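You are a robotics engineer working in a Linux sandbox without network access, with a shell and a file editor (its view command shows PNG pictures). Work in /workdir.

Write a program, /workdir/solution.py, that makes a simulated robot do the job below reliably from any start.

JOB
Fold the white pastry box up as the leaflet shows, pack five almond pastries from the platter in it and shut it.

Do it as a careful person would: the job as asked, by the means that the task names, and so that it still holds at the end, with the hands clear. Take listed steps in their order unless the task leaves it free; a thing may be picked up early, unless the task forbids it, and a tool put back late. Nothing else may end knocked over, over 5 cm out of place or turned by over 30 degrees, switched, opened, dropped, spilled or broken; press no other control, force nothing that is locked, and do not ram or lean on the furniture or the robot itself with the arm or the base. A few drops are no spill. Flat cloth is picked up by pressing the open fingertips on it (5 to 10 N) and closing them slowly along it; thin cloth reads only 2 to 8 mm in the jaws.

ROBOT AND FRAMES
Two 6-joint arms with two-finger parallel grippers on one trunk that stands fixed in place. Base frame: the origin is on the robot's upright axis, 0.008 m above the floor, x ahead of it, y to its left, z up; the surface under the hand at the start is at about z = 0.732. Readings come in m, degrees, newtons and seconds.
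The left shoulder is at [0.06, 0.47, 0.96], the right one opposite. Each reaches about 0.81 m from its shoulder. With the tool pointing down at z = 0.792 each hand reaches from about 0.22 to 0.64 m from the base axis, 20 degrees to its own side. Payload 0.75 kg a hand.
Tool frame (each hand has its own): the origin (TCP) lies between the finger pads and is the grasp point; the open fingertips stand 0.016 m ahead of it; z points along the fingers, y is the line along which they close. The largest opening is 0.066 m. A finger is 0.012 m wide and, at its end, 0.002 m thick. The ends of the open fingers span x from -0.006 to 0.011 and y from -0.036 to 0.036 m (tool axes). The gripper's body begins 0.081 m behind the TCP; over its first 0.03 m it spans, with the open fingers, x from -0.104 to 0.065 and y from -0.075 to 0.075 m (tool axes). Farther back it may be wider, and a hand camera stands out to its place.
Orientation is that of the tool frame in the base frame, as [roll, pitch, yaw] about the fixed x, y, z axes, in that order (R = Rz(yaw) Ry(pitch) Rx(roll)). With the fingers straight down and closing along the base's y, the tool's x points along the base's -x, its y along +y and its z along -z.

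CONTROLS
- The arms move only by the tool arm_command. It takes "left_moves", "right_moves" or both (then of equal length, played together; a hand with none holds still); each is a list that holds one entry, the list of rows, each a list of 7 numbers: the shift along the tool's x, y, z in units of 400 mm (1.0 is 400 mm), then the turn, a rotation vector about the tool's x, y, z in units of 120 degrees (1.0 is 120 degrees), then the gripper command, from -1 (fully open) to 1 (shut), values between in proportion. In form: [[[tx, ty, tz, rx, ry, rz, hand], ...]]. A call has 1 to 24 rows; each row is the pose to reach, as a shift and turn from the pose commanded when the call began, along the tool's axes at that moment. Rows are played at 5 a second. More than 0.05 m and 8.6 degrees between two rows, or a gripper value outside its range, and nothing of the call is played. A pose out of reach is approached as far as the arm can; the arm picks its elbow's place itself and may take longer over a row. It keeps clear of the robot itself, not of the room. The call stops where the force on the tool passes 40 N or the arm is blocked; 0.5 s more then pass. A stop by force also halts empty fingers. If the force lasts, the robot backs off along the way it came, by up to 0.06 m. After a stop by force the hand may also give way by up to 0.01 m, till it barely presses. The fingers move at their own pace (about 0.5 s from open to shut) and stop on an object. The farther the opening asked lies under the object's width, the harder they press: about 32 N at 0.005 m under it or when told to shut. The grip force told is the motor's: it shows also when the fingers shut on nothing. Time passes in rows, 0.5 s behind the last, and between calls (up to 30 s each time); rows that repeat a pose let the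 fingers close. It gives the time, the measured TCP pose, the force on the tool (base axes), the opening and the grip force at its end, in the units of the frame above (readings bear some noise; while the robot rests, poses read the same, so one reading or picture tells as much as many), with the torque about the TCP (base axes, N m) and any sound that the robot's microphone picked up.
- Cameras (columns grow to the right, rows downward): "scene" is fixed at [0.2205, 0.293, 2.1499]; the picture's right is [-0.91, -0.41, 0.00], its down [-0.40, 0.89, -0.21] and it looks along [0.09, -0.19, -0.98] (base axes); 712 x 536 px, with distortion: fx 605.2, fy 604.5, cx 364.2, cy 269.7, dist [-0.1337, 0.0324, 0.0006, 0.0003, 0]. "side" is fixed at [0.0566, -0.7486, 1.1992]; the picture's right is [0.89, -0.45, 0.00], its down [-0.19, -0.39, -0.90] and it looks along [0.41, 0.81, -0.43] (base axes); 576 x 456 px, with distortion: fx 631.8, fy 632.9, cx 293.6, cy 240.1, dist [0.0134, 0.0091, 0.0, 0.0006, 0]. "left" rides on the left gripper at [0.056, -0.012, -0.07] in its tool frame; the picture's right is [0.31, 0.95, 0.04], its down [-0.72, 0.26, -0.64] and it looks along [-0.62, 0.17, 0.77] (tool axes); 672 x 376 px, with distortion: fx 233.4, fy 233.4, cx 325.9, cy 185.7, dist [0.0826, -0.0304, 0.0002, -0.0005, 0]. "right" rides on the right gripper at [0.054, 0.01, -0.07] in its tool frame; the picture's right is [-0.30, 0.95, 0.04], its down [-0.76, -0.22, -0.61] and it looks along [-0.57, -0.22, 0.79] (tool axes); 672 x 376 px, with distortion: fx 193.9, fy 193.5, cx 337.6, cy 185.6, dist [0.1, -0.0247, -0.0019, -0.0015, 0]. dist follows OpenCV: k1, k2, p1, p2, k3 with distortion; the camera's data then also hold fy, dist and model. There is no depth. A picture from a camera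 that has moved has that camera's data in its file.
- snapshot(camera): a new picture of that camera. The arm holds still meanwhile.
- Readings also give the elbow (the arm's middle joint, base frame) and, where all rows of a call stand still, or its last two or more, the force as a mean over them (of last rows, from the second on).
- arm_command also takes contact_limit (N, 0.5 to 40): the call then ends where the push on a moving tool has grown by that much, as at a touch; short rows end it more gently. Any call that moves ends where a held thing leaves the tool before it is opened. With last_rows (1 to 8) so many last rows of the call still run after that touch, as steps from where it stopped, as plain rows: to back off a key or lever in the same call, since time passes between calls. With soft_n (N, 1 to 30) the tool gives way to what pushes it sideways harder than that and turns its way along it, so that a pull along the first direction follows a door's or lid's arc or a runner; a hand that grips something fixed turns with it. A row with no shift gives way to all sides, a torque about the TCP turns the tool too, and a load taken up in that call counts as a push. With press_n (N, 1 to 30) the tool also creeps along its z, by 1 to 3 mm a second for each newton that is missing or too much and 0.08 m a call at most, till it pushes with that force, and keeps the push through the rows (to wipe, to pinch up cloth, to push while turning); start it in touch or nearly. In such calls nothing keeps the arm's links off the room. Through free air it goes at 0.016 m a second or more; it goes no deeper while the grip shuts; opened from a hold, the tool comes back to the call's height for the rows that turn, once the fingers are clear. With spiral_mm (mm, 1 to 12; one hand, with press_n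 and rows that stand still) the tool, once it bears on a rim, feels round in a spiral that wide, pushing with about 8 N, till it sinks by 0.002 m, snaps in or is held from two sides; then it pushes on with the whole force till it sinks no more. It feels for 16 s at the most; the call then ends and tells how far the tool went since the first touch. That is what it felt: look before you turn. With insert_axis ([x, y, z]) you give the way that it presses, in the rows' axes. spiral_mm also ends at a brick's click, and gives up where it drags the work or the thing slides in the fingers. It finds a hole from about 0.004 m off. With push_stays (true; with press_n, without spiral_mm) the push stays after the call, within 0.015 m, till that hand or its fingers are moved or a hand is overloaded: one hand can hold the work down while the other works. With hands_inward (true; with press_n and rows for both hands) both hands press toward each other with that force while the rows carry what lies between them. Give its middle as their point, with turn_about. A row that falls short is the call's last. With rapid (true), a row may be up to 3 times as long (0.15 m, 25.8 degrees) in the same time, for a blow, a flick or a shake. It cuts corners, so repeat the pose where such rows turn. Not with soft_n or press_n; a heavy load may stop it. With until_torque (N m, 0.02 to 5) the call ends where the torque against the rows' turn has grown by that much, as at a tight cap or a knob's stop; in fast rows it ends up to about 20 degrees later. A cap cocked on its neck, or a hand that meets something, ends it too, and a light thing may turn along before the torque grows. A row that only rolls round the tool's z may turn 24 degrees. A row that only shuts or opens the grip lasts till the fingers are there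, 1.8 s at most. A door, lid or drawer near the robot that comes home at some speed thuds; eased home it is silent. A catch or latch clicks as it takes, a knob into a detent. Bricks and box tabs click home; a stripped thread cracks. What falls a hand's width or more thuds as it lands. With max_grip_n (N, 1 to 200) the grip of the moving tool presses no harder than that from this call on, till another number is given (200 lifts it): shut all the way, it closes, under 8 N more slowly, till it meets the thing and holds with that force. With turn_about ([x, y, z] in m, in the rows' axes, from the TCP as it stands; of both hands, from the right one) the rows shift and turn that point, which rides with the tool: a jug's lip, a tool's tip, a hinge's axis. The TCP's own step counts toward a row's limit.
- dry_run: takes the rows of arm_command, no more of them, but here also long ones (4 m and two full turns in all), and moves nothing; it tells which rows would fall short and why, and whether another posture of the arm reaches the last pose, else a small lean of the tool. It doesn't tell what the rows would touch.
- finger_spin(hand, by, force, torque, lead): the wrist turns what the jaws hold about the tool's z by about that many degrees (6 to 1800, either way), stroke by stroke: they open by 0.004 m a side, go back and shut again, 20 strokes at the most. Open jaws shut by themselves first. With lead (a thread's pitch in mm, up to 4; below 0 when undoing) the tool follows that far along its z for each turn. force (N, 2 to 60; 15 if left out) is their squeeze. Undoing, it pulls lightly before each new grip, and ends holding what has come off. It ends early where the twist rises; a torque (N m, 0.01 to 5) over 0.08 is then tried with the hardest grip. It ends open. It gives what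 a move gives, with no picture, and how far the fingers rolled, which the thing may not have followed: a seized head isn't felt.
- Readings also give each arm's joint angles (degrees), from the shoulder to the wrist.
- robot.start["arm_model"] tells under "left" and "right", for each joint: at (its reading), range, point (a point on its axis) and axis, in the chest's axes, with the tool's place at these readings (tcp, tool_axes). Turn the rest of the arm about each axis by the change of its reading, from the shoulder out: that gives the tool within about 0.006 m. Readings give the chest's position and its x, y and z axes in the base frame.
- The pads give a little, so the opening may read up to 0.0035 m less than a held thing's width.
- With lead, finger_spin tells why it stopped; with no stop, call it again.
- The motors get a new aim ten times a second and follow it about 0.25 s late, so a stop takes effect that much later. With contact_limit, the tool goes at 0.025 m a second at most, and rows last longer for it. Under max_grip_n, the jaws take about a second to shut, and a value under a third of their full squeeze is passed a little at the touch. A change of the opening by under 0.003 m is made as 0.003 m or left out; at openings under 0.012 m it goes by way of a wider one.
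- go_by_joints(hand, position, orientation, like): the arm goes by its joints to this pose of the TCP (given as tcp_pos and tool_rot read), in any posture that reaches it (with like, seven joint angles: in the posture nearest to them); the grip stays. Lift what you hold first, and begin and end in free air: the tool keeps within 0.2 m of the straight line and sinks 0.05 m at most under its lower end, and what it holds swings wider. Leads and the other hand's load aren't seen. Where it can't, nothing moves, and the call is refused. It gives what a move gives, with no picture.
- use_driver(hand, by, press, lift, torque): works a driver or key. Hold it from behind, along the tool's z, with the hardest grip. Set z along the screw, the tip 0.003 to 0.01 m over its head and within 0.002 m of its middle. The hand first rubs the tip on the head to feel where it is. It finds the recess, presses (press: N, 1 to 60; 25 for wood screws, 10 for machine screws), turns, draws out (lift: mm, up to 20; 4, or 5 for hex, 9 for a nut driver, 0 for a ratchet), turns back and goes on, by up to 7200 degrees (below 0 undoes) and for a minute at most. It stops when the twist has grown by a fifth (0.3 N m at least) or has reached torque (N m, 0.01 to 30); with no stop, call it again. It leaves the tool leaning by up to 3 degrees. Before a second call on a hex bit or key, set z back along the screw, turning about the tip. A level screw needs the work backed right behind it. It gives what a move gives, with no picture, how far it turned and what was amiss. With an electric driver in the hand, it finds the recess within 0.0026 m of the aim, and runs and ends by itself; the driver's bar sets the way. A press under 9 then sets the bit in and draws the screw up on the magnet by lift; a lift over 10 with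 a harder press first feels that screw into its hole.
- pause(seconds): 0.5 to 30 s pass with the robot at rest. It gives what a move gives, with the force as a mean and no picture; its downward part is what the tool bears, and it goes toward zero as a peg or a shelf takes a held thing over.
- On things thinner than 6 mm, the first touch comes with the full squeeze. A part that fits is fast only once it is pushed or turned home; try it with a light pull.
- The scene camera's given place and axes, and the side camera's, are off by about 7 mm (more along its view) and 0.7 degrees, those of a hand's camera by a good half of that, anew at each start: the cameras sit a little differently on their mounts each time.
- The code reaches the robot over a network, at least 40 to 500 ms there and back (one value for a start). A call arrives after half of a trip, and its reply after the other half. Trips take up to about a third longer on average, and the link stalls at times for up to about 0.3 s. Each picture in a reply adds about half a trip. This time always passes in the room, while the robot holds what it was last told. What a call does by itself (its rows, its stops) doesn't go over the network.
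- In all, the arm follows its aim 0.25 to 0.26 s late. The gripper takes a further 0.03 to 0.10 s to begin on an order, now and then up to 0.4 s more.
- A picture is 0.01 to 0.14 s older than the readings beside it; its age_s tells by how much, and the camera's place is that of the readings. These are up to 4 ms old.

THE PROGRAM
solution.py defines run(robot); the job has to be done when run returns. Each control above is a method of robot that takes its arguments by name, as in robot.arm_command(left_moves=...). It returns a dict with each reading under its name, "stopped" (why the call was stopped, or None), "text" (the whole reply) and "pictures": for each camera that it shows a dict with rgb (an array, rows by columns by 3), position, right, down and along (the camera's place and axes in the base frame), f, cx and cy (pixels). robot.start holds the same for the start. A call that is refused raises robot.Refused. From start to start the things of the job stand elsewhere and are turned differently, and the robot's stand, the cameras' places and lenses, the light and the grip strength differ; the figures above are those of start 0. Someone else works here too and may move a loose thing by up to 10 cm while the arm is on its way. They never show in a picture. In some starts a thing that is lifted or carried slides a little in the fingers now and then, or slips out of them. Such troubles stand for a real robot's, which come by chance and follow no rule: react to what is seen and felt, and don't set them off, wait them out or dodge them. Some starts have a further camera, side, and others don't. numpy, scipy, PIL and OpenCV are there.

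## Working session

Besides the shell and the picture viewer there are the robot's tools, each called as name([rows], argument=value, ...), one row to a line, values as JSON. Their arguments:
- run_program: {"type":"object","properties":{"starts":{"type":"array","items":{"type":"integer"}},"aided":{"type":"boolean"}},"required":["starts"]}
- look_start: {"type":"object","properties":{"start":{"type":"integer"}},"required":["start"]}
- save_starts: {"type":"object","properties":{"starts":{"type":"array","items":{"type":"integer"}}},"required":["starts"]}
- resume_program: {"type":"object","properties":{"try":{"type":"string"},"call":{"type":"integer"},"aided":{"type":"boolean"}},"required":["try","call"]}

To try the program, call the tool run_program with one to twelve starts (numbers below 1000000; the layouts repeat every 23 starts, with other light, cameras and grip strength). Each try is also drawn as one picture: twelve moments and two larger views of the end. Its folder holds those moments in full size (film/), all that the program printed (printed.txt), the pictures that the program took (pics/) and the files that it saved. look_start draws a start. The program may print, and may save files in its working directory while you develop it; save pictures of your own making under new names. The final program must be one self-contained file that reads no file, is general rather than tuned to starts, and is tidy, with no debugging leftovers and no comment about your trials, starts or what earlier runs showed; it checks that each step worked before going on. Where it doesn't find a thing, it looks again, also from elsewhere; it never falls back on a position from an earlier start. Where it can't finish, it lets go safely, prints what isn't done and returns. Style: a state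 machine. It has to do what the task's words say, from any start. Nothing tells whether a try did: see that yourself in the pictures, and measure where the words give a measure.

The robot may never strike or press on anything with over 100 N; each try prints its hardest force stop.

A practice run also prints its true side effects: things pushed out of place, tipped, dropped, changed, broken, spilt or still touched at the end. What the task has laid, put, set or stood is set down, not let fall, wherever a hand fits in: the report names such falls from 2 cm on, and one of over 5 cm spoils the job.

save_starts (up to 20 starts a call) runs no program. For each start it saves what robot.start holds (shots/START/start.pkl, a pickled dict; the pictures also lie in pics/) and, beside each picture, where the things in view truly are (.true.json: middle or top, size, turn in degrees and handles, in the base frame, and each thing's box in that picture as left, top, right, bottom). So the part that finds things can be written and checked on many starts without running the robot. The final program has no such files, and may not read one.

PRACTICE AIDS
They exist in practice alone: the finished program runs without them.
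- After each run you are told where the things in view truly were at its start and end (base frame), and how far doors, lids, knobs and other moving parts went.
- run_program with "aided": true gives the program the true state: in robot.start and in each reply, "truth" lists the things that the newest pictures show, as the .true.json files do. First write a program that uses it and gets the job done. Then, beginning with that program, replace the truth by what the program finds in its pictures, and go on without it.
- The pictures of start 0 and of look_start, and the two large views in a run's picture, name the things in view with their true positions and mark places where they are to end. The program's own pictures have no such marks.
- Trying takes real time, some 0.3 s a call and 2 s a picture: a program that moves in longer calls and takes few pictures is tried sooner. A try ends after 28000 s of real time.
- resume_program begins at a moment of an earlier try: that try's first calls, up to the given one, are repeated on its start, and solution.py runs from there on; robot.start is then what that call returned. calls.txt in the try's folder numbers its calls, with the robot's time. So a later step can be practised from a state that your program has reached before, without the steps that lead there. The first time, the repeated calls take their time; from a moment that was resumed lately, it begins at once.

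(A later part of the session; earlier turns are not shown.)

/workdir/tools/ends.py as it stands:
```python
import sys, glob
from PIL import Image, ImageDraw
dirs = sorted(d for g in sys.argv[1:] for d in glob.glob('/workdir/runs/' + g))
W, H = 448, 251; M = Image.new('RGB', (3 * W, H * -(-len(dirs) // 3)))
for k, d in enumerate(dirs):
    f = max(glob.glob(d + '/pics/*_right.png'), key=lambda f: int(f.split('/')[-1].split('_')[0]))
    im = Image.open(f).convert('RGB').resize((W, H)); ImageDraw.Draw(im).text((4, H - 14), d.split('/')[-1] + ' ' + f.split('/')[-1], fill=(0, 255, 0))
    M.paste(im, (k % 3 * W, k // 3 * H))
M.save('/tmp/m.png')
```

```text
truly, at the start (base frame, m): white pastry box middle [0.409, 0.113, 0.747], turned -14.0 degrees; almond pastry middle [0.436, -0.316, 0.761], turned -26.0 degrees; white pastry box inside top [0.41, 0.114, 0.748], turned -14.0 degrees; almond pastry middle [0.484, -0.206, 0.761], turned -40.0 degrees; almond pastry middle [0.471, -0.267, 0.761], turned -46.0 degrees; almond pastry middle [0.342, -0.409, 0.761], turned -29.0 degrees; almond pastry middle [0.392, -0.385, 0.761], turned -32.0 degrees; white pastry box left front ear middle [0.248, 0.032, 0.747], turned to -0.0 degrees (shut 90.0, open 0.0); white pastry box wall top middle [0.374, -0.027, 0.747], turned to -0.0 degrees (shut 90.0, open 0.0); white pastry box inner wall middle [0.367, -0.054, 0.747], turned to -0.0 degrees (shut 90.0, open 0.0); white pastry box front wall middle [0.381, 0.0, 0.747], turned to -0.0 degrees (shut 90.0, open 0.0); white pastry box left side middle [0.277, 0.146, 0.747], turned to 0.0 degrees (shut 90.0, open 0.0); white pastry box right front ear middle [0.512, -0.035, 0.747], turned to -0.0 degrees (shut 90.0, open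 0.0); platter middle [0.422, -0.322, 0.751], turned 143.0 degrees; white pastry box left back ear middle [0.306, 0.258, 0.747], turned to 0.0 degrees (shut 90.0, open 0.0); white pastry box right side middle [0.541, 0.079, 0.747], turned to 0.0 degrees (shut 90.0, open 0.0)
truly, at the end (base frame, m): white pastry box middle [0.363, 0.067, 0.747], turned 4.0 degrees; almond pastry middle [0.353, 0.126, 0.76], turned 5.0 degrees; white pastry box inside top [0.362, 0.069, 0.748], turned 4.0 degrees; almond pastry middle [0.43, 0.056, 0.76], turned -86.0 degrees; almond pastry middle [0.384, 0.047, 0.76], turned -86.0 degrees; almond pastry middle [0.341, 0.045, 0.76], turned -85.0 degrees; almond pastry middle [0.296, 0.041, 0.76], turned -86.0 degrees
truly, parts that move: white pastry box left front ear turns from 90 (shut) to 0 (open) degrees: -0 at the start, -69.7 to 151.7 on the way, 89.6 at the end; white pastry box wall top turns from 90 (shut) to 0 (open) degrees: -0 at the start, -0.1 to 105.4 on the way, 93.1 at the end; white pastry box inner wall turns from 90 (shut) to 0 (open) degrees: -0 at the start, -0 to 109.5 on the way, 86.1 at the end; white pastry box front wall turns from 90 (shut) to 0 (open) degrees: -0 at the start, -1.5 to 90.6 on the way, 89.4 at the end; white pastry box left side turns from 90 (shut) to 0 (open) degrees: 0 at the start, 0 to 159.6 on the way, 90.1 at the end; white pastry box right front ear turns from 90 (shut) to 0 (open) degrees: -0 at the start, -63.6 to 142.9 on the way, 89.6 at the end; white pastry box left back ear turns from 90 (shut) to 0 (open) degrees: 0 at the start, -70.1 to 153.2 on the way, 89.4 at the end; white pastry box right side turns from 90 (shut) to 0 (open) degrees: 0 at the start, 0 to 158.3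 on the way, 90.3 at the end

start 249: the program ran to its end; ended at 1670 s after 731 calls; force stops 0; side effects: none; picture: runs/084_start249/film.png
truly, at the start (base frame, m): white pastry box middle [0.445, 0.16, 0.738], turned 14.0 degrees; almond pastry middle [0.419, -0.33, 0.751], turned -33.0 degrees; white pastry box inside top [0.445, 0.162, 0.739], turned 14.0 degrees; almond pastry middle [0.427, -0.274, 0.751], turned 154.0 degrees; almond pastry middle [0.452, -0.204, 0.751], turned -15.0 degrees; almond pastry middle [0.468, -0.116, 0.751], turned 165.0 degrees; almond pastry middle [0.381, -0.387, 0.751], turned 145.0 degrees; platter middle [0.426, -0.263, 0.741], turned 166.0 degrees; white pastry box left side middle [0.313, 0.127, 0.738], turned to 0.0 degrees (shut 90.0, open 0.0); white pastry box left front ear middle [0.342, 0.013, 0.738], turned to -0.0 degrees (shut 90.0, open 0.0); white pastry box inner wall middle [0.487, -0.006, 0.738], turned to -0.0 degrees (shut 90.0, open 0.0); white pastry box left back ear middle [0.285, 0.239, 0.738], turned to 0.0 degrees (shut 90.0, open 0.0); white pastry box wall top middle [0.481, 0.021, 0.738], turned to -0.0 degrees (shut 90.0, open 0.0); white pastry box front wall middle [0.474, 0.048, 0.738], turned to -0.0 degrees (shut 90.0, open 0.0); white pastry box back wall middle [0.416, 0.273, 0.738], turned to -0.0 degrees (shut 90.0, open 0.0); white pastry box left lid wing middle [0.266, 0.353, 0.738], turned to 0.0 degrees (shut 90.0, open 0.0)
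truly, at the end (base frame, m): white pastry box middle [0.362, 0.071, 0.738], turned 5.0 degrees; almond pastry middle [0.361, 0.134, 0.75], turned -177.0 degrees; white pastry box inside top [0.362, 0.073, 0.739], turned 5.0 degrees; almond pastry middle [0.431, 0.057, 0.75], turned -85.0 degrees; almond pastry middle [0.385, 0.055, 0.75], turned 95.0 degrees; almond pastry middle [0.341, 0.048, 0.75], turned -85.0 degrees; almond pastry middle [0.295, 0.046, 0.75], turned 94.0 degrees
truly, parts that move: white pastry box left side turns from 90 (shut) to 0 (open) degrees: 0 at the start, 0 to 159.9 on the way, 90 at the end; white pastry box left front ear turns from 90 (shut) to 0 (open) degrees: -0 at the start, -70.6 to 149.6 on the way, 89.6 at the end; white pastry box inner wall turns from 90 (shut) to 0 (open) degrees: -0 at the start, -0 to 110 on the way, 86.9 at the end; white pastry box left back ear turns from 90 (shut) to 0 (open) degrees: 0 at the start, -71 to 154.5 on the way, 89.4 at the end; white pastry box wall top turns from 90 (shut) to 0 (open) degrees: -0 at the start, -0.1 to 103.6 on the way, 92.2 at the end; white pastry box front wall turns from 90 (shut) to 0 (open) degrees: -0 at the start, -0.5 to 90.5 on the way, 89.4 at the end; white pastry box back wall turns from 90 (shut) to 0 (open) degrees: -0 at the start, -3.1 to 90.5 on the way, 87.5 at the end; white pastry box left lid wing turns from 90 (shut) to 0 (open) degrees: 0 at the start, 0 to 160.4 on the way, 92.9 at the end
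While folding the sides up: the far back ear is not between the fingers

start 250: the program ran to its end; ended at 1808 s after 744 calls; force stops 0; side effects: none; picture: runs/084_start250/film.png
truly, at the start (base frame, m): white pastry box middle [0.322, 0.291, 0.751], turned -157.0 degrees; almond pastry middle [0.56, -0.183, 0.766], turned -86.0 degrees; white pastry box inside top [0.323, 0.289, 0.753], turned -157.0 degrees; almond pastry middle [0.676, -0.175, 0.766], turned -102.0 degrees; almond pastry middle [0.485, -0.204, 0.766], turned -91.0 degrees; almond pastry middle [0.61, -0.199, 0.766], turned 93.0 degrees; almond pastry middle [0.422, -0.214, 0.766], turned -78.0 degrees; white pastry box back wall middle [0.367, 0.184, 0.751], turned to -0.0 degrees (shut 90.0, open 0.0); white pastry box lid middle [0.41, 0.081, 0.751], turned to 0.0 degrees (shut 90.0, open 0.0); white pastry box right lid wing middle [0.295, 0.029, 0.751], turned to 0.0 degrees (shut 90.0, open 0.0); white pastry box right back ear middle [0.242, 0.131, 0.751], turned to 0.0 degrees (shut 90.0, open 0.0); white pastry box lid flap middle [0.452, -0.017, 0.751], turned to 0.0 degrees (shut 90.0, open 0.0); white pastry box right side middle [0.197, 0.238, 0.751], turned to 0.0 degrees (shut 90.0, open 0.0); white pastry box left lid wing middle [0.528, 0.128, 0.751], turned to 0.0 degrees (shut 90.0, open 0.0); white pastry box left back ear middle [0.492, 0.237, 0.751], turned to 0.0 degrees (shut 90.0, open 0.0); white pastry box left side middle [0.447, 0.344, 0.751], turned to 0.0 degrees (shut 90.0, open 0.0)
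truly, at the end (base frame, m): white pastry box middle [0.356, 0.082, 0.751], turned 7.0 degrees; almond pastry middle [0.357, 0.143, 0.765], turned -172.0 degrees; white pastry box inside top [0.356, 0.084, 0.753], turned 7.0 degrees; almond pastry middle [0.423, 0.072, 0.765], turned 97.0 degrees; almond pastry middle [0.379, 0.069, 0.765], turned -84.0 degrees; almond pastry middle [0.336, 0.064, 0.765], turned -83.0 degrees; almond pastry middle [0.291, 0.053, 0.765], turned -83.0 degrees
truly, parts that move: white pastry box back wall turns from 90 (shut) to 0 (open) degrees: -0 at the start, -8.8 to 90.5 on the way, 87.5 at the end; white pastry box lid turns from 90 (shut) to 0 (open) degrees: 0 at the start, -1.6 to 93.8 on the way, 93.8 at the end; white pastry box right lid wing turns from 90 (shut) to 0 (open) degrees: 0 at the start, 0 to 156.6 on the way, 89.8 at the end; white pastry box right back ear turns from 90 (shut) to 0 (open) degrees: 0 at the start, -74.9 to 150.4 on the way, 90 at the end; white pastry box lid flap turns from 90 (shut) to 0 (open) degrees: 0 at the start, 0 to 110.4 on the way, 85.9 at the end; white pastry box right side turns from 90 (shut) to 0 (open) degrees: 0 at the start, 0 to 161.1 on the way, 90.2 at the end; white pastry box left lid wing turns from 90 (shut) to 0 (open) degrees: 0 at the start, 0 to 157.2 on the way, 93.3 at the end; white pastry box left back ear turns from 90 (shut) to 0 (open) degrees: 0 at the start, -61.3 to 154 on the way, 89.4 at the end
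While packing the pastries: stopped in row 5 (right hand): the held thing left the tool; the commanded pose is now the measured one

start 251: the program ran to its end; ended at 1651 s after 696 calls; force stops 0; side effects: none; picture: runs/084_start251/film.png
truly, at the start (base frame, m): white pastry box middle [0.403, 0.124, 0.748], turned -11.0 degrees; almond pastry middle [0.278, -0.223, 0.762], turned 69.0 degrees; white pastry box inside top [0.404, 0.126, 0.75], turned -11.0 degrees; almond pastry middle [0.391, -0.234, 0.762], turned -111.0 degrees; almond pastry middle [0.336, -0.215, 0.762], turned 73.0 degrees; almond pastry middle [0.518, -0.28, 0.762], turned 66.0 degrees; almond pastry middle [0.479, -0.238, 0.762], turned -116.0 degrees; white pastry box front wall middle [0.381, 0.01, 0.748], turned to -0.0 degrees (shut 90.0, open 0.0); white pastry box wall top middle [0.376, -0.017, 0.748], turned to -0.0 degrees (shut 90.0, open 0.0); white pastry box inner wall middle [0.37, -0.044, 0.748], turned to -0.0 degrees (shut 90.0, open 0.0); white pastry box left front ear middle [0.247, 0.035, 0.748], turned to -0.0 degrees (shut 90.0, open 0.0); platter middle [0.409, -0.231, 0.752], turned -104.0 degrees; white pastry box left side middle [0.27, 0.15, 0.748], turned to 0.0 degrees (shut 90.0, open 0.0); white pastry box right front ear middle [0.514, -0.017, 0.748], turned to -0.0 degrees (shut 90.0, open 0.0); white pastry box right side middle [0.537, 0.098, 0.748], turned to 0.0 degrees (shut 90.0, open 0.0); white pastry box back wall middle [0.426, 0.238, 0.748], turned to -0.0 degrees (shut 90.0, open 0.0)
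truly, at the end (base frame, m): white pastry box middle [0.368, 0.053, 0.748], turned 1.0 degrees; almond pastry middle [0.37, 0.113, 0.761], turned 1.0 degrees; white pastry box inside top [0.368, 0.054, 0.75], turned 1.0 degrees; almond pastry middle [0.433, 0.034, 0.761], turned -90.0 degrees; almond pastry middle [0.389, 0.026, 0.761], turned 91.0 degrees; almond pastry middle [0.346, 0.039, 0.761], turned 91.0 degrees; almond pastry middle [0.301, 0.023, 0.761], turned -89.0 degrees
truly, parts that move: white pastry box front wall turns from 90 (shut) to 0 (open) degrees: -0 at the start, -0.5 to 90.6 on the way, 89.4 at the end; white pastry box wall top turns from 90 (shut) to 0 (open) degrees: -0 at the start, -0.1 to 101.1 on the way, 90.6 at the end; white pastry box inner wall turns from 90 (shut) to 0 (open) degrees: -0 at the start, -0 to 105.1 on the way, 88.6 at the end; white pastry box left front ear turns from 90 (shut) to 0 (open) degrees: -0 at the start, -68.3 to 150 on the way, 89.6 at the end; white pastry box left side turns from 90 (shut) to 0 (open) degrees: 0 at the start, 0 to 159.5 on the way, 90.3 at the end; white pastry box right front ear turns from 90 (shut) to 0 (open) degrees: -0 at the start, -74.9 to 143 on the way, 89.6 at the end; white pastry box right side turns from 90 (shut) to 0 (open) degrees: 0 at the start, -0.1 to 161.2 on the way, 90.1 at the end; white pastry box back wall turns from 90 (shut) to 0 (open) degrees: -0 at the start, -2.6 to 90.5 on the way, 87.5 at the end

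start 252: the program ran to its end; ended at 1677 s after 749 calls; force stops 2, the hardest at 40 N; side effects: none; picture: runs/084_start252/film.png
truly, at the start (base frame, m): white pastry box middle [0.423, 0.257, 0.745], turned 0.0 degrees; almond pastry middle [0.478, -0.097, 0.761], turned -77.0 degrees; white pastry box inside top [0.423, 0.259, 0.747], turned 0.0 degrees; almond pastry middle [0.405, -0.11, 0.761], turned -40.0 degrees; almond pastry middle [0.604, -0.071, 0.761], turned -92.0 degrees; almond pastry middle [0.537, -0.07, 0.761], turned -76.0 degrees; almond pastry middle [0.332, -0.133, 0.761], turned 109.0 degrees; white pastry box left front ear middle [0.287, 0.14, 0.745], turned to -0.0 degrees (shut 90.0, open 0.0); white pastry box wall top middle [0.423, 0.113, 0.745], turned to -0.0 degrees (shut 90.0, open 0.0); white pastry box front wall middle [0.423, 0.141, 0.745], turned to -0.0 degrees (shut 90.0, open 0.0); white pastry box inner wall middle [0.423, 0.086, 0.745], turned to -0.0 degrees (shut 90.0, open 0.0); platter middle [0.478, -0.099, 0.749], turned 105.0 degrees; white pastry box left side middle [0.287, 0.258, 0.745], turned to 0.0 degrees (shut 90.0, open 0.0); white pastry box right front ear middle [0.559, 0.14, 0.745], turned to -0.0 degrees (shut 90.0, open 0.0); white pastry box left back ear middle [0.288, 0.373, 0.745], turned to 0.0 degrees (shut 90.0, open 0.0); white pastry box back wall middle [0.424, 0.374, 0.745], turned to -0.0 degrees (shut 90.0, open 0.0)
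truly, at the end (base frame, m): white pastry box middle [0.365, 0.079, 0.745], turned 3.0 degrees; almond pastry middle [0.365, 0.14, 0.76], turned -174.0 degrees; white pastry box inside top [0.365, 0.081, 0.747], turned 3.0 degrees; almond pastry middle [0.43, 0.06, 0.76], turned -86.0 degrees; almond pastry middle [0.387, 0.064, 0.76], turned -87.0 degrees; almond pastry middle [0.342, 0.057, 0.76], turned -87.0 degrees; almond pastry middle [0.3, 0.055, 0.76], turned 93.0 degrees
truly, parts that move: white pastry box left front ear turns from 90 (shut) to 0 (open) degrees: -0 at the start, -74.9 to 150.9 on the way, 89.6 at the end; white pastry box wall top turns from 90 (shut) to 0 (open) degrees: -0 at the start, -0.1 to 101.9 on the way, 92.7 at the end; white pastry box front wall turns from 90 (shut) to 0 (open) degrees: -0 at the start, -0.8 to 90.6 on the way, 89.4 at the end; white pastry box inner wall turns from 90 (shut) to 0 (open) degrees: -0 at the start, -0 to 110 on the way, 86.5 at the end; white pastry box left side turns from 90 (shut) to 0 (open) degrees: 0 at the start, 0 to 161.2 on the way, 90.2 at the end; white pastry box right front ear turns from 90 (shut) to 0 (open) degrees: -0 at the start, -73.3 to 148.7 on the way, 89.6 at the end; white pastry box left back ear turns from 90 (shut) to 0 (open) degrees: 0 at the start, -75.2 to 153.3 on the way, 89.4 at the end; white pastry box back wall turns from 90 (shut) to 0 (open) degrees: -0 at the start, -7.4 to 90.5 on the way, 87.5 at the end
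While locking the inner wall: stopped in row 3 (left hand): the force on the tool passed its limit at 40 N (the readings are from after the stop); the commanded pose is now the measured one
While locking the inner wall: stopped in row 9 (right hand): the force on the tool passed its limit at 40 N (the readings are from after the stop); the commanded pose is now the measured one

start 259: the program ran to its end; ended at 1692 s after 727 calls; force stops 0; side effects: none; picture: runs/084_start259/film.png
truly, at the start (base frame, m): white pastry box middle [0.418, 0.186, 0.738], turned 16.0 degrees; almond pastry middle [0.377, -0.111, 0.751], turned 67.0 degrees; white pastry box inside top [0.417, 0.188, 0.739], turned 16.0 degrees; almond pastry middle [0.448, -0.142, 0.751], turned 63.0 degrees; almond pastry middle [0.552, -0.229, 0.751], turned -116.0 degrees; almond pastry middle [0.49, -0.187, 0.751], turned 72.0 degrees; almond pastry middle [0.611, -0.239, 0.751], turned 53.0 degrees; platter middle [0.491, -0.184, 0.741], turned -115.0 degrees; white pastry box left front ear middle [0.319, 0.036, 0.738], turned to -0.0 degrees (shut 90.0, open 0.0); white pastry box left side middle [0.287, 0.149, 0.738], turned to 0.0 degrees (shut 90.0, open 0.0); white pastry box inner wall middle [0.465, 0.021, 0.738], turned to -0.0 degrees (shut 90.0, open 0.0); white pastry box left back ear middle [0.255, 0.261, 0.738], turned to 0.0 degrees (shut 90.0, open 0.0); white pastry box wall top middle [0.457, 0.048, 0.738], turned to -0.0 degrees (shut 90.0, open 0.0); white pastry box front wall middle [0.449, 0.075, 0.738], turned to -0.0 degrees (shut 90.0, open 0.0); white pastry box back wall middle [0.386, 0.298, 0.738], turned to -0.0 degrees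 (shut 90.0, open 0.0); white pastry box left lid wing middle [0.233, 0.374, 0.738], turned to 0.0 degrees (shut 90.0, open 0.0)
truly, at the end (base frame, m): white pastry box middle [0.373, 0.066, 0.738], turned 3.0 degrees; almond pastry middle [0.371, 0.127, 0.75], turned 5.0 degrees; white pastry box inside top [0.373, 0.068, 0.739], turned 3.0 degrees; almond pastry middle [0.442, 0.047, 0.75], turned -87.0 degrees; almond pastry middle [0.395, 0.049, 0.75], turned 93.0 degrees; almond pastry middle [0.352, 0.045, 0.75], turned 92.0 degrees; almond pastry middle [0.306, 0.041, 0.75], turned 93.0 degrees
truly, parts that move: white pastry box left front ear turns from 90 (shut) to 0 (open) degrees: -0 at the start, -73.6 to 151 on the way, 89.6 at the end; white pastry box left side turns from 90 (shut) to 0 (open) degrees: 0 at the start, 0 to 160.8 on the way, 90 at the end; white pastry box inner wall turns from 90 (shut) to 0 (open) degrees: -0 at the start, -0 to 109.7 on the way, 89.2 at the end; white pastry box left back ear turns from 90 (shut) to 0 (open) degrees: 0 at the start, -74 to 156.8 on the way, 89.4 at the end; white pastry box wall top turns from 90 (shut) to 0 (open) degrees: -0 at the start, -0.1 to 101.2 on the way, 90 at the end; white pastry box front wall turns from 90 (shut) to 0 (open) degrees: -0 at the start, -1.9 to 90.5 on the way, 89.4 at the end; white pastry box back wall turns from 90 (shut) to 0 (open) degrees: -0 at the start, -3.1 to 90.5 on the way, 87.5 at the end; white pastry box left lid wing turns from 90 (shut) to 0 (open) degrees: 0 at the start, 0 to 159.4 on the way, 94.7 at the end
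```

```bash
cd /workdir && python3 tools/ends.py '084_*' && cat runs/084_start242/printed.txt | head -60 && sed -n 1,200p runs/084_start242/calls.txt | cut -c1-200
```

```text
While folding the sides up: the far back ear is not between the fingers
While locking the inner wall: stopped in row 3 (right hand): the force on the tool passed its limit at 40 N (the readings are from after the stop); the commanded pose is now the measured one
While locking the inner wall: stopped in row 3 (right hand): the force on the tool passed its limit at 40 N (the readings are from after the stop); the commanded pose is now the measured one
While locking the inner wall: stopped in row 3 (right hand): the force on the tool passed its limit at 40 N (the readings are from after the stop); the commanded pose is now the measured one
While locking the inner wall: stopped in row 4 (right hand): the force on the tool passed its limit at 40 N (the readings are from after the stop); the commanded pose is now the measured one
While locking the inner wall: stopped in row 3 (right hand): the force on the tool passed its limit at 40 N (the readings are from after the stop); the commanded pose is now the measured one
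While locking the inner wall: stopped in row 4 (right hand): the force on the tool passed its limit at 40 N (the readings are from after the stop); the commanded pose is now the measured one
While locking the inner wall: stopped in row 3 (right hand): the force on the tool passed its limit at 40 N (the readings are from after the stop); the commanded pose is now the measured one
While locking the inner wall: stopped in row 3 (right hand): the force on the tool passed its limit at 40 N (the readings are from after the stop); the commanded pose is now the measured one
While locking the inner wall: stopped in row 4 (right hand): the force on the tool passed its limit at 40 N (the readings are from after the stop); the commanded pose is now the measured one
While locking the inner wall: stopped in row 4 (right hand): the force on the tool passed its limit at 40 N (the readings are from after the stop); the commanded pose is now the measured one
While locking the inner wall: stopped in row 4 (right hand): the force on the tool passed its limit at 40 N (the readings are from after the stop); the commanded pose is now the measured one
While locking the inner wall: stopped in row 4 (right hand): the force on the tool passed its limit at 40 N (the readings are from after the stop); the commanded pose is now the measured one
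While locking the inner wall: stopped in row 2 (right hand): the force on the tool passed its limit at 40 N (the readings are from after the stop); the commanded pose is now the measured one
While locking the inner wall: stopped in row 4 (right hand): the force on the tool passed its limit at 40 N (the readings are from after the stop); the commanded pose is now the measured one
While locking the inner wall: stopped in row 3 (right hand): the force on the tool passed its limit at 40 N (the readings are from after the stop); the commanded pose is now the measured one
While locking the inner wall: stopped in row 4 (right hand): the force on the tool passed its limit at 40 N (the readings are from after the stop); the commanded pose is now the measured one
While locking the inner wall: stopped in row 2 (right hand): the force on the tool passed its limit at 40 N (the readings are from after the stop); the commanded pose is now the measured one
While locking the inner wall: stopped in row 4 (right hand): the force on the tool passed its limit at 40 N (the readings are from after the stop); the commanded pose is now the measured one
While locking the inner wall: stopped in row 3 (right hand): the force on the tool passed its limit at 40 N (the readings are from after the stop); the commanded pose is now the measured one
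While locking the inner wall: stopped in row 3 (right hand): the force on the tool passed its limit at 40 N (the readings are from after the stop); the commanded pose is now the measured one
While locking the inner wall: stopped in row 4 (right hand): the force on the tool passed its limit at 40 N (the readings are from after the stop); the commanded pose is now the measured one
While locking the inner wall: stopped in row 3 (right hand): the force on the tool passed its limit at 40 N (the readings are from after the stop); the commanded pose is now the measured one
Not done: locking the inner wall, folding the wings and the flap, raising the lid, packing the pastries, shutting the box
1 2.1 s go_by_joints
2 4.1 s go_by_joints
3 6.8 s go_by_joints
4 7.0 s snapshot
5 13.5 s go_by_joints
6 15.6 s go_by_joints
7 16.7 s pause
8 16.9 s snapshot
9 18.8 s go_by_joints
10 20.0 s pause
11 20.1 s snapshot
12 22.3 s go_by_joints
13 23.4 s pause
14 23.6 s snapshot
15 25.7 s go_by_joints
16 26.9 s pause
17 27.0 s snapshot
18 29.9 s go_by_joints
19 31.1 s pause
20 31.2 s snapshot
21 33.2 s go_by_joints
22 34.4 s pause
23 34.5 s snapshot
24 36.9 s go_by_joints
25 38.0 s pause
26 38.2 s snapshot
27 40.7 s go_by_joints
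28 41.8 s pause
29 42.0 s snapshot
30 44.9 s go_by_joints
31 46.0 s pause
32 46.2 s snapshot
33 48.3 s go_by_joints
34 49.4 s pause
35 49.6 s snapshot
36 51.5 s go_by_joints
37 52.7 s pause
38 52.8 s snapshot
39 55.0 s go_by_joints
40 56.1 s pause
41 56.3 s snapshot
42 58.7 s go_by_joints
43 60.7 s go_by_joints
44 63.2 s go_by_joints
45 65.2 s go_by_joints
46 66.3 s pause
47 66.5 s snapshot
48 68.7 s go_by_joints
49 69.9 s pause
50 70.1 s snapshot
51 72.2 s go_by_joints
52 73.4 s pause
53 73.6 s snapshot
54 75.5 s go_by_joints
55 76.7 s pause
56 76.9 s snapshot
57 79.9 s go_by_joints
58 81.0 s pause
59 81.2 s snapshot
60 83.2 s go_by_joints
61 84.3 s pause
62 84.5 s snapshot
63 86.4 s go_by_joints
64 87.5 s pause
65 87.7 s snapshot
66 89.8 s go_by_joints
67 91.0 s pause
68 91.1 s snapshot
69 93.2 s go_by_joints
70 94.4 s pause
71 94.6 s snapshot
72 96.5 s go_by_joints
73 97.7 s pause
74 97.9 s snapshot
75 100.5 s go_by_joints
76 101.7 s pause
77 101.8 s snapshot
78 104.0 s go_by_joints
79 105.2 s pause
80 105.3 s snapshot
81 107.9 s go_by_joints
82 109.9 s go_by_joints
83 110.3 s snapshot
84 120.4 s go_by_joints
85 122.4 s go_by_joints
86 122.6 s snapshot
87 125.7 s arm_command
88 128.2 s arm_command
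89 130.7 s arm_command
90 132.8 s go_by_joints
91 135.1 s go_by_joints
92 137.0 s go_by_joints
93 138.5 s arm_command
94 138.7 s snapshot
95 138.9 s snapshot
96 139.2 s snapshot
97 144.0 s go_by_joints
98 144.1 s snapshot
99 153.9 s arm_command
100 157.3 s arm_command
101 159.2 s arm_command
102 161.5 s arm_command
103 163.5 s go_by_joints
104 165.3 s arm_command
105 165.5 s snapshot
106 165.8 s snapshot
107 166.0 s snapshot
108 173.0 s go_by_joints
109 173.2 s snapshot
110 176.3 s arm_command
111 178.0 s arm_command
112 180.5 s arm_command
113 182.5 s go_by_joints
114 184.3 s arm_command
115 184.4 s snapshot
116 184.7 s snapshot
117 185.0 s snapshot
118 188.8 s go_by_joints
119 189.0 s snapshot
120 193.7 s arm_command
121 199.2 s arm_command
122 200.7 s arm_command
123 203.0 s arm_command
124 205.9 s go_by_joints
125 207.8 s arm_command
126 207.9 s snapshot
127 208.2 s snapshot
128 208.4 s snapshot
129 212.6 s go_by_joints
130 216.4 s go_by_joints
131 216.6 s snapshot
132 222.7 s arm_command
133 227.4 s arm_command
134 231.0 s pause
135 233.7 s arm_command
136 236.0 s arm_command
137 238.8 s go_by_joints
138 240.6 s arm_command
139 240.8 s snapshot
140 241.0 s snapshot
141 241.3 s snapshot
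142 246.5 s go_by_joints
143 246.7 s snapshot
144 252.6 s arm_command
145 256.9 s arm_command
146 258.1 s arm_command
147 259.6 s arm_command
148 260.9 s arm_command
149 271.6 s pause
150 274.4 s arm_command
151 276.5 s arm_command
152 278.9 s go_by_joints
153 280.7 s arm_command
154 280.9 s snapshot
155 281.1 s snapshot
156 281.4 s snapshot
157 286.5 s go_by_joints
158 286.6 s snapshot
159 290.1 s arm_command
160 293.4 s arm_command
161 294.7 s arm_command
162 297.0 s arm_command
163 299.1 s go_by_joints
164 300.6 s go_by_joints
165 302.0 s arm_command
166 302.2 s snapshot
167 302.5 s snapshot
168 302.8 s snapshot
169 308.6 s go_by_joints
170 308.7 s snapshot
171 314.4 s arm_command
172 315.7 s arm_command
173 318.2 s arm_command
174 320.9 s go_by_joints
175 322.6 s arm_command
176 322.8 s snapshot
177 323.0 s snapshot
178 323.3 s snapshot
179 327.9 s go_by_joints
180 328.1 s snapshot
181 337.8 s arm_command
182 341.2 s arm_command
183 343.1 s arm_command
184 345.4 s arm_command
185 348.0 s go_by_joints
186 349.8 s arm_command
187 350.0 s snapshot
188 350.2 s snapshot
189 350.5 s snapshot
190 355.0 s go_by_joints
191 355.2 s snapshot
192 359.9 s arm_command
193 365.4 s arm_command
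194 366.9 s arm_command
195 369.1 s arm_command
196 371.9 s go_by_joints
197 373.7 s arm_command
198 373.9 s snapshot
199 374.2 s snapshot
200 374.4 s snapshot
```

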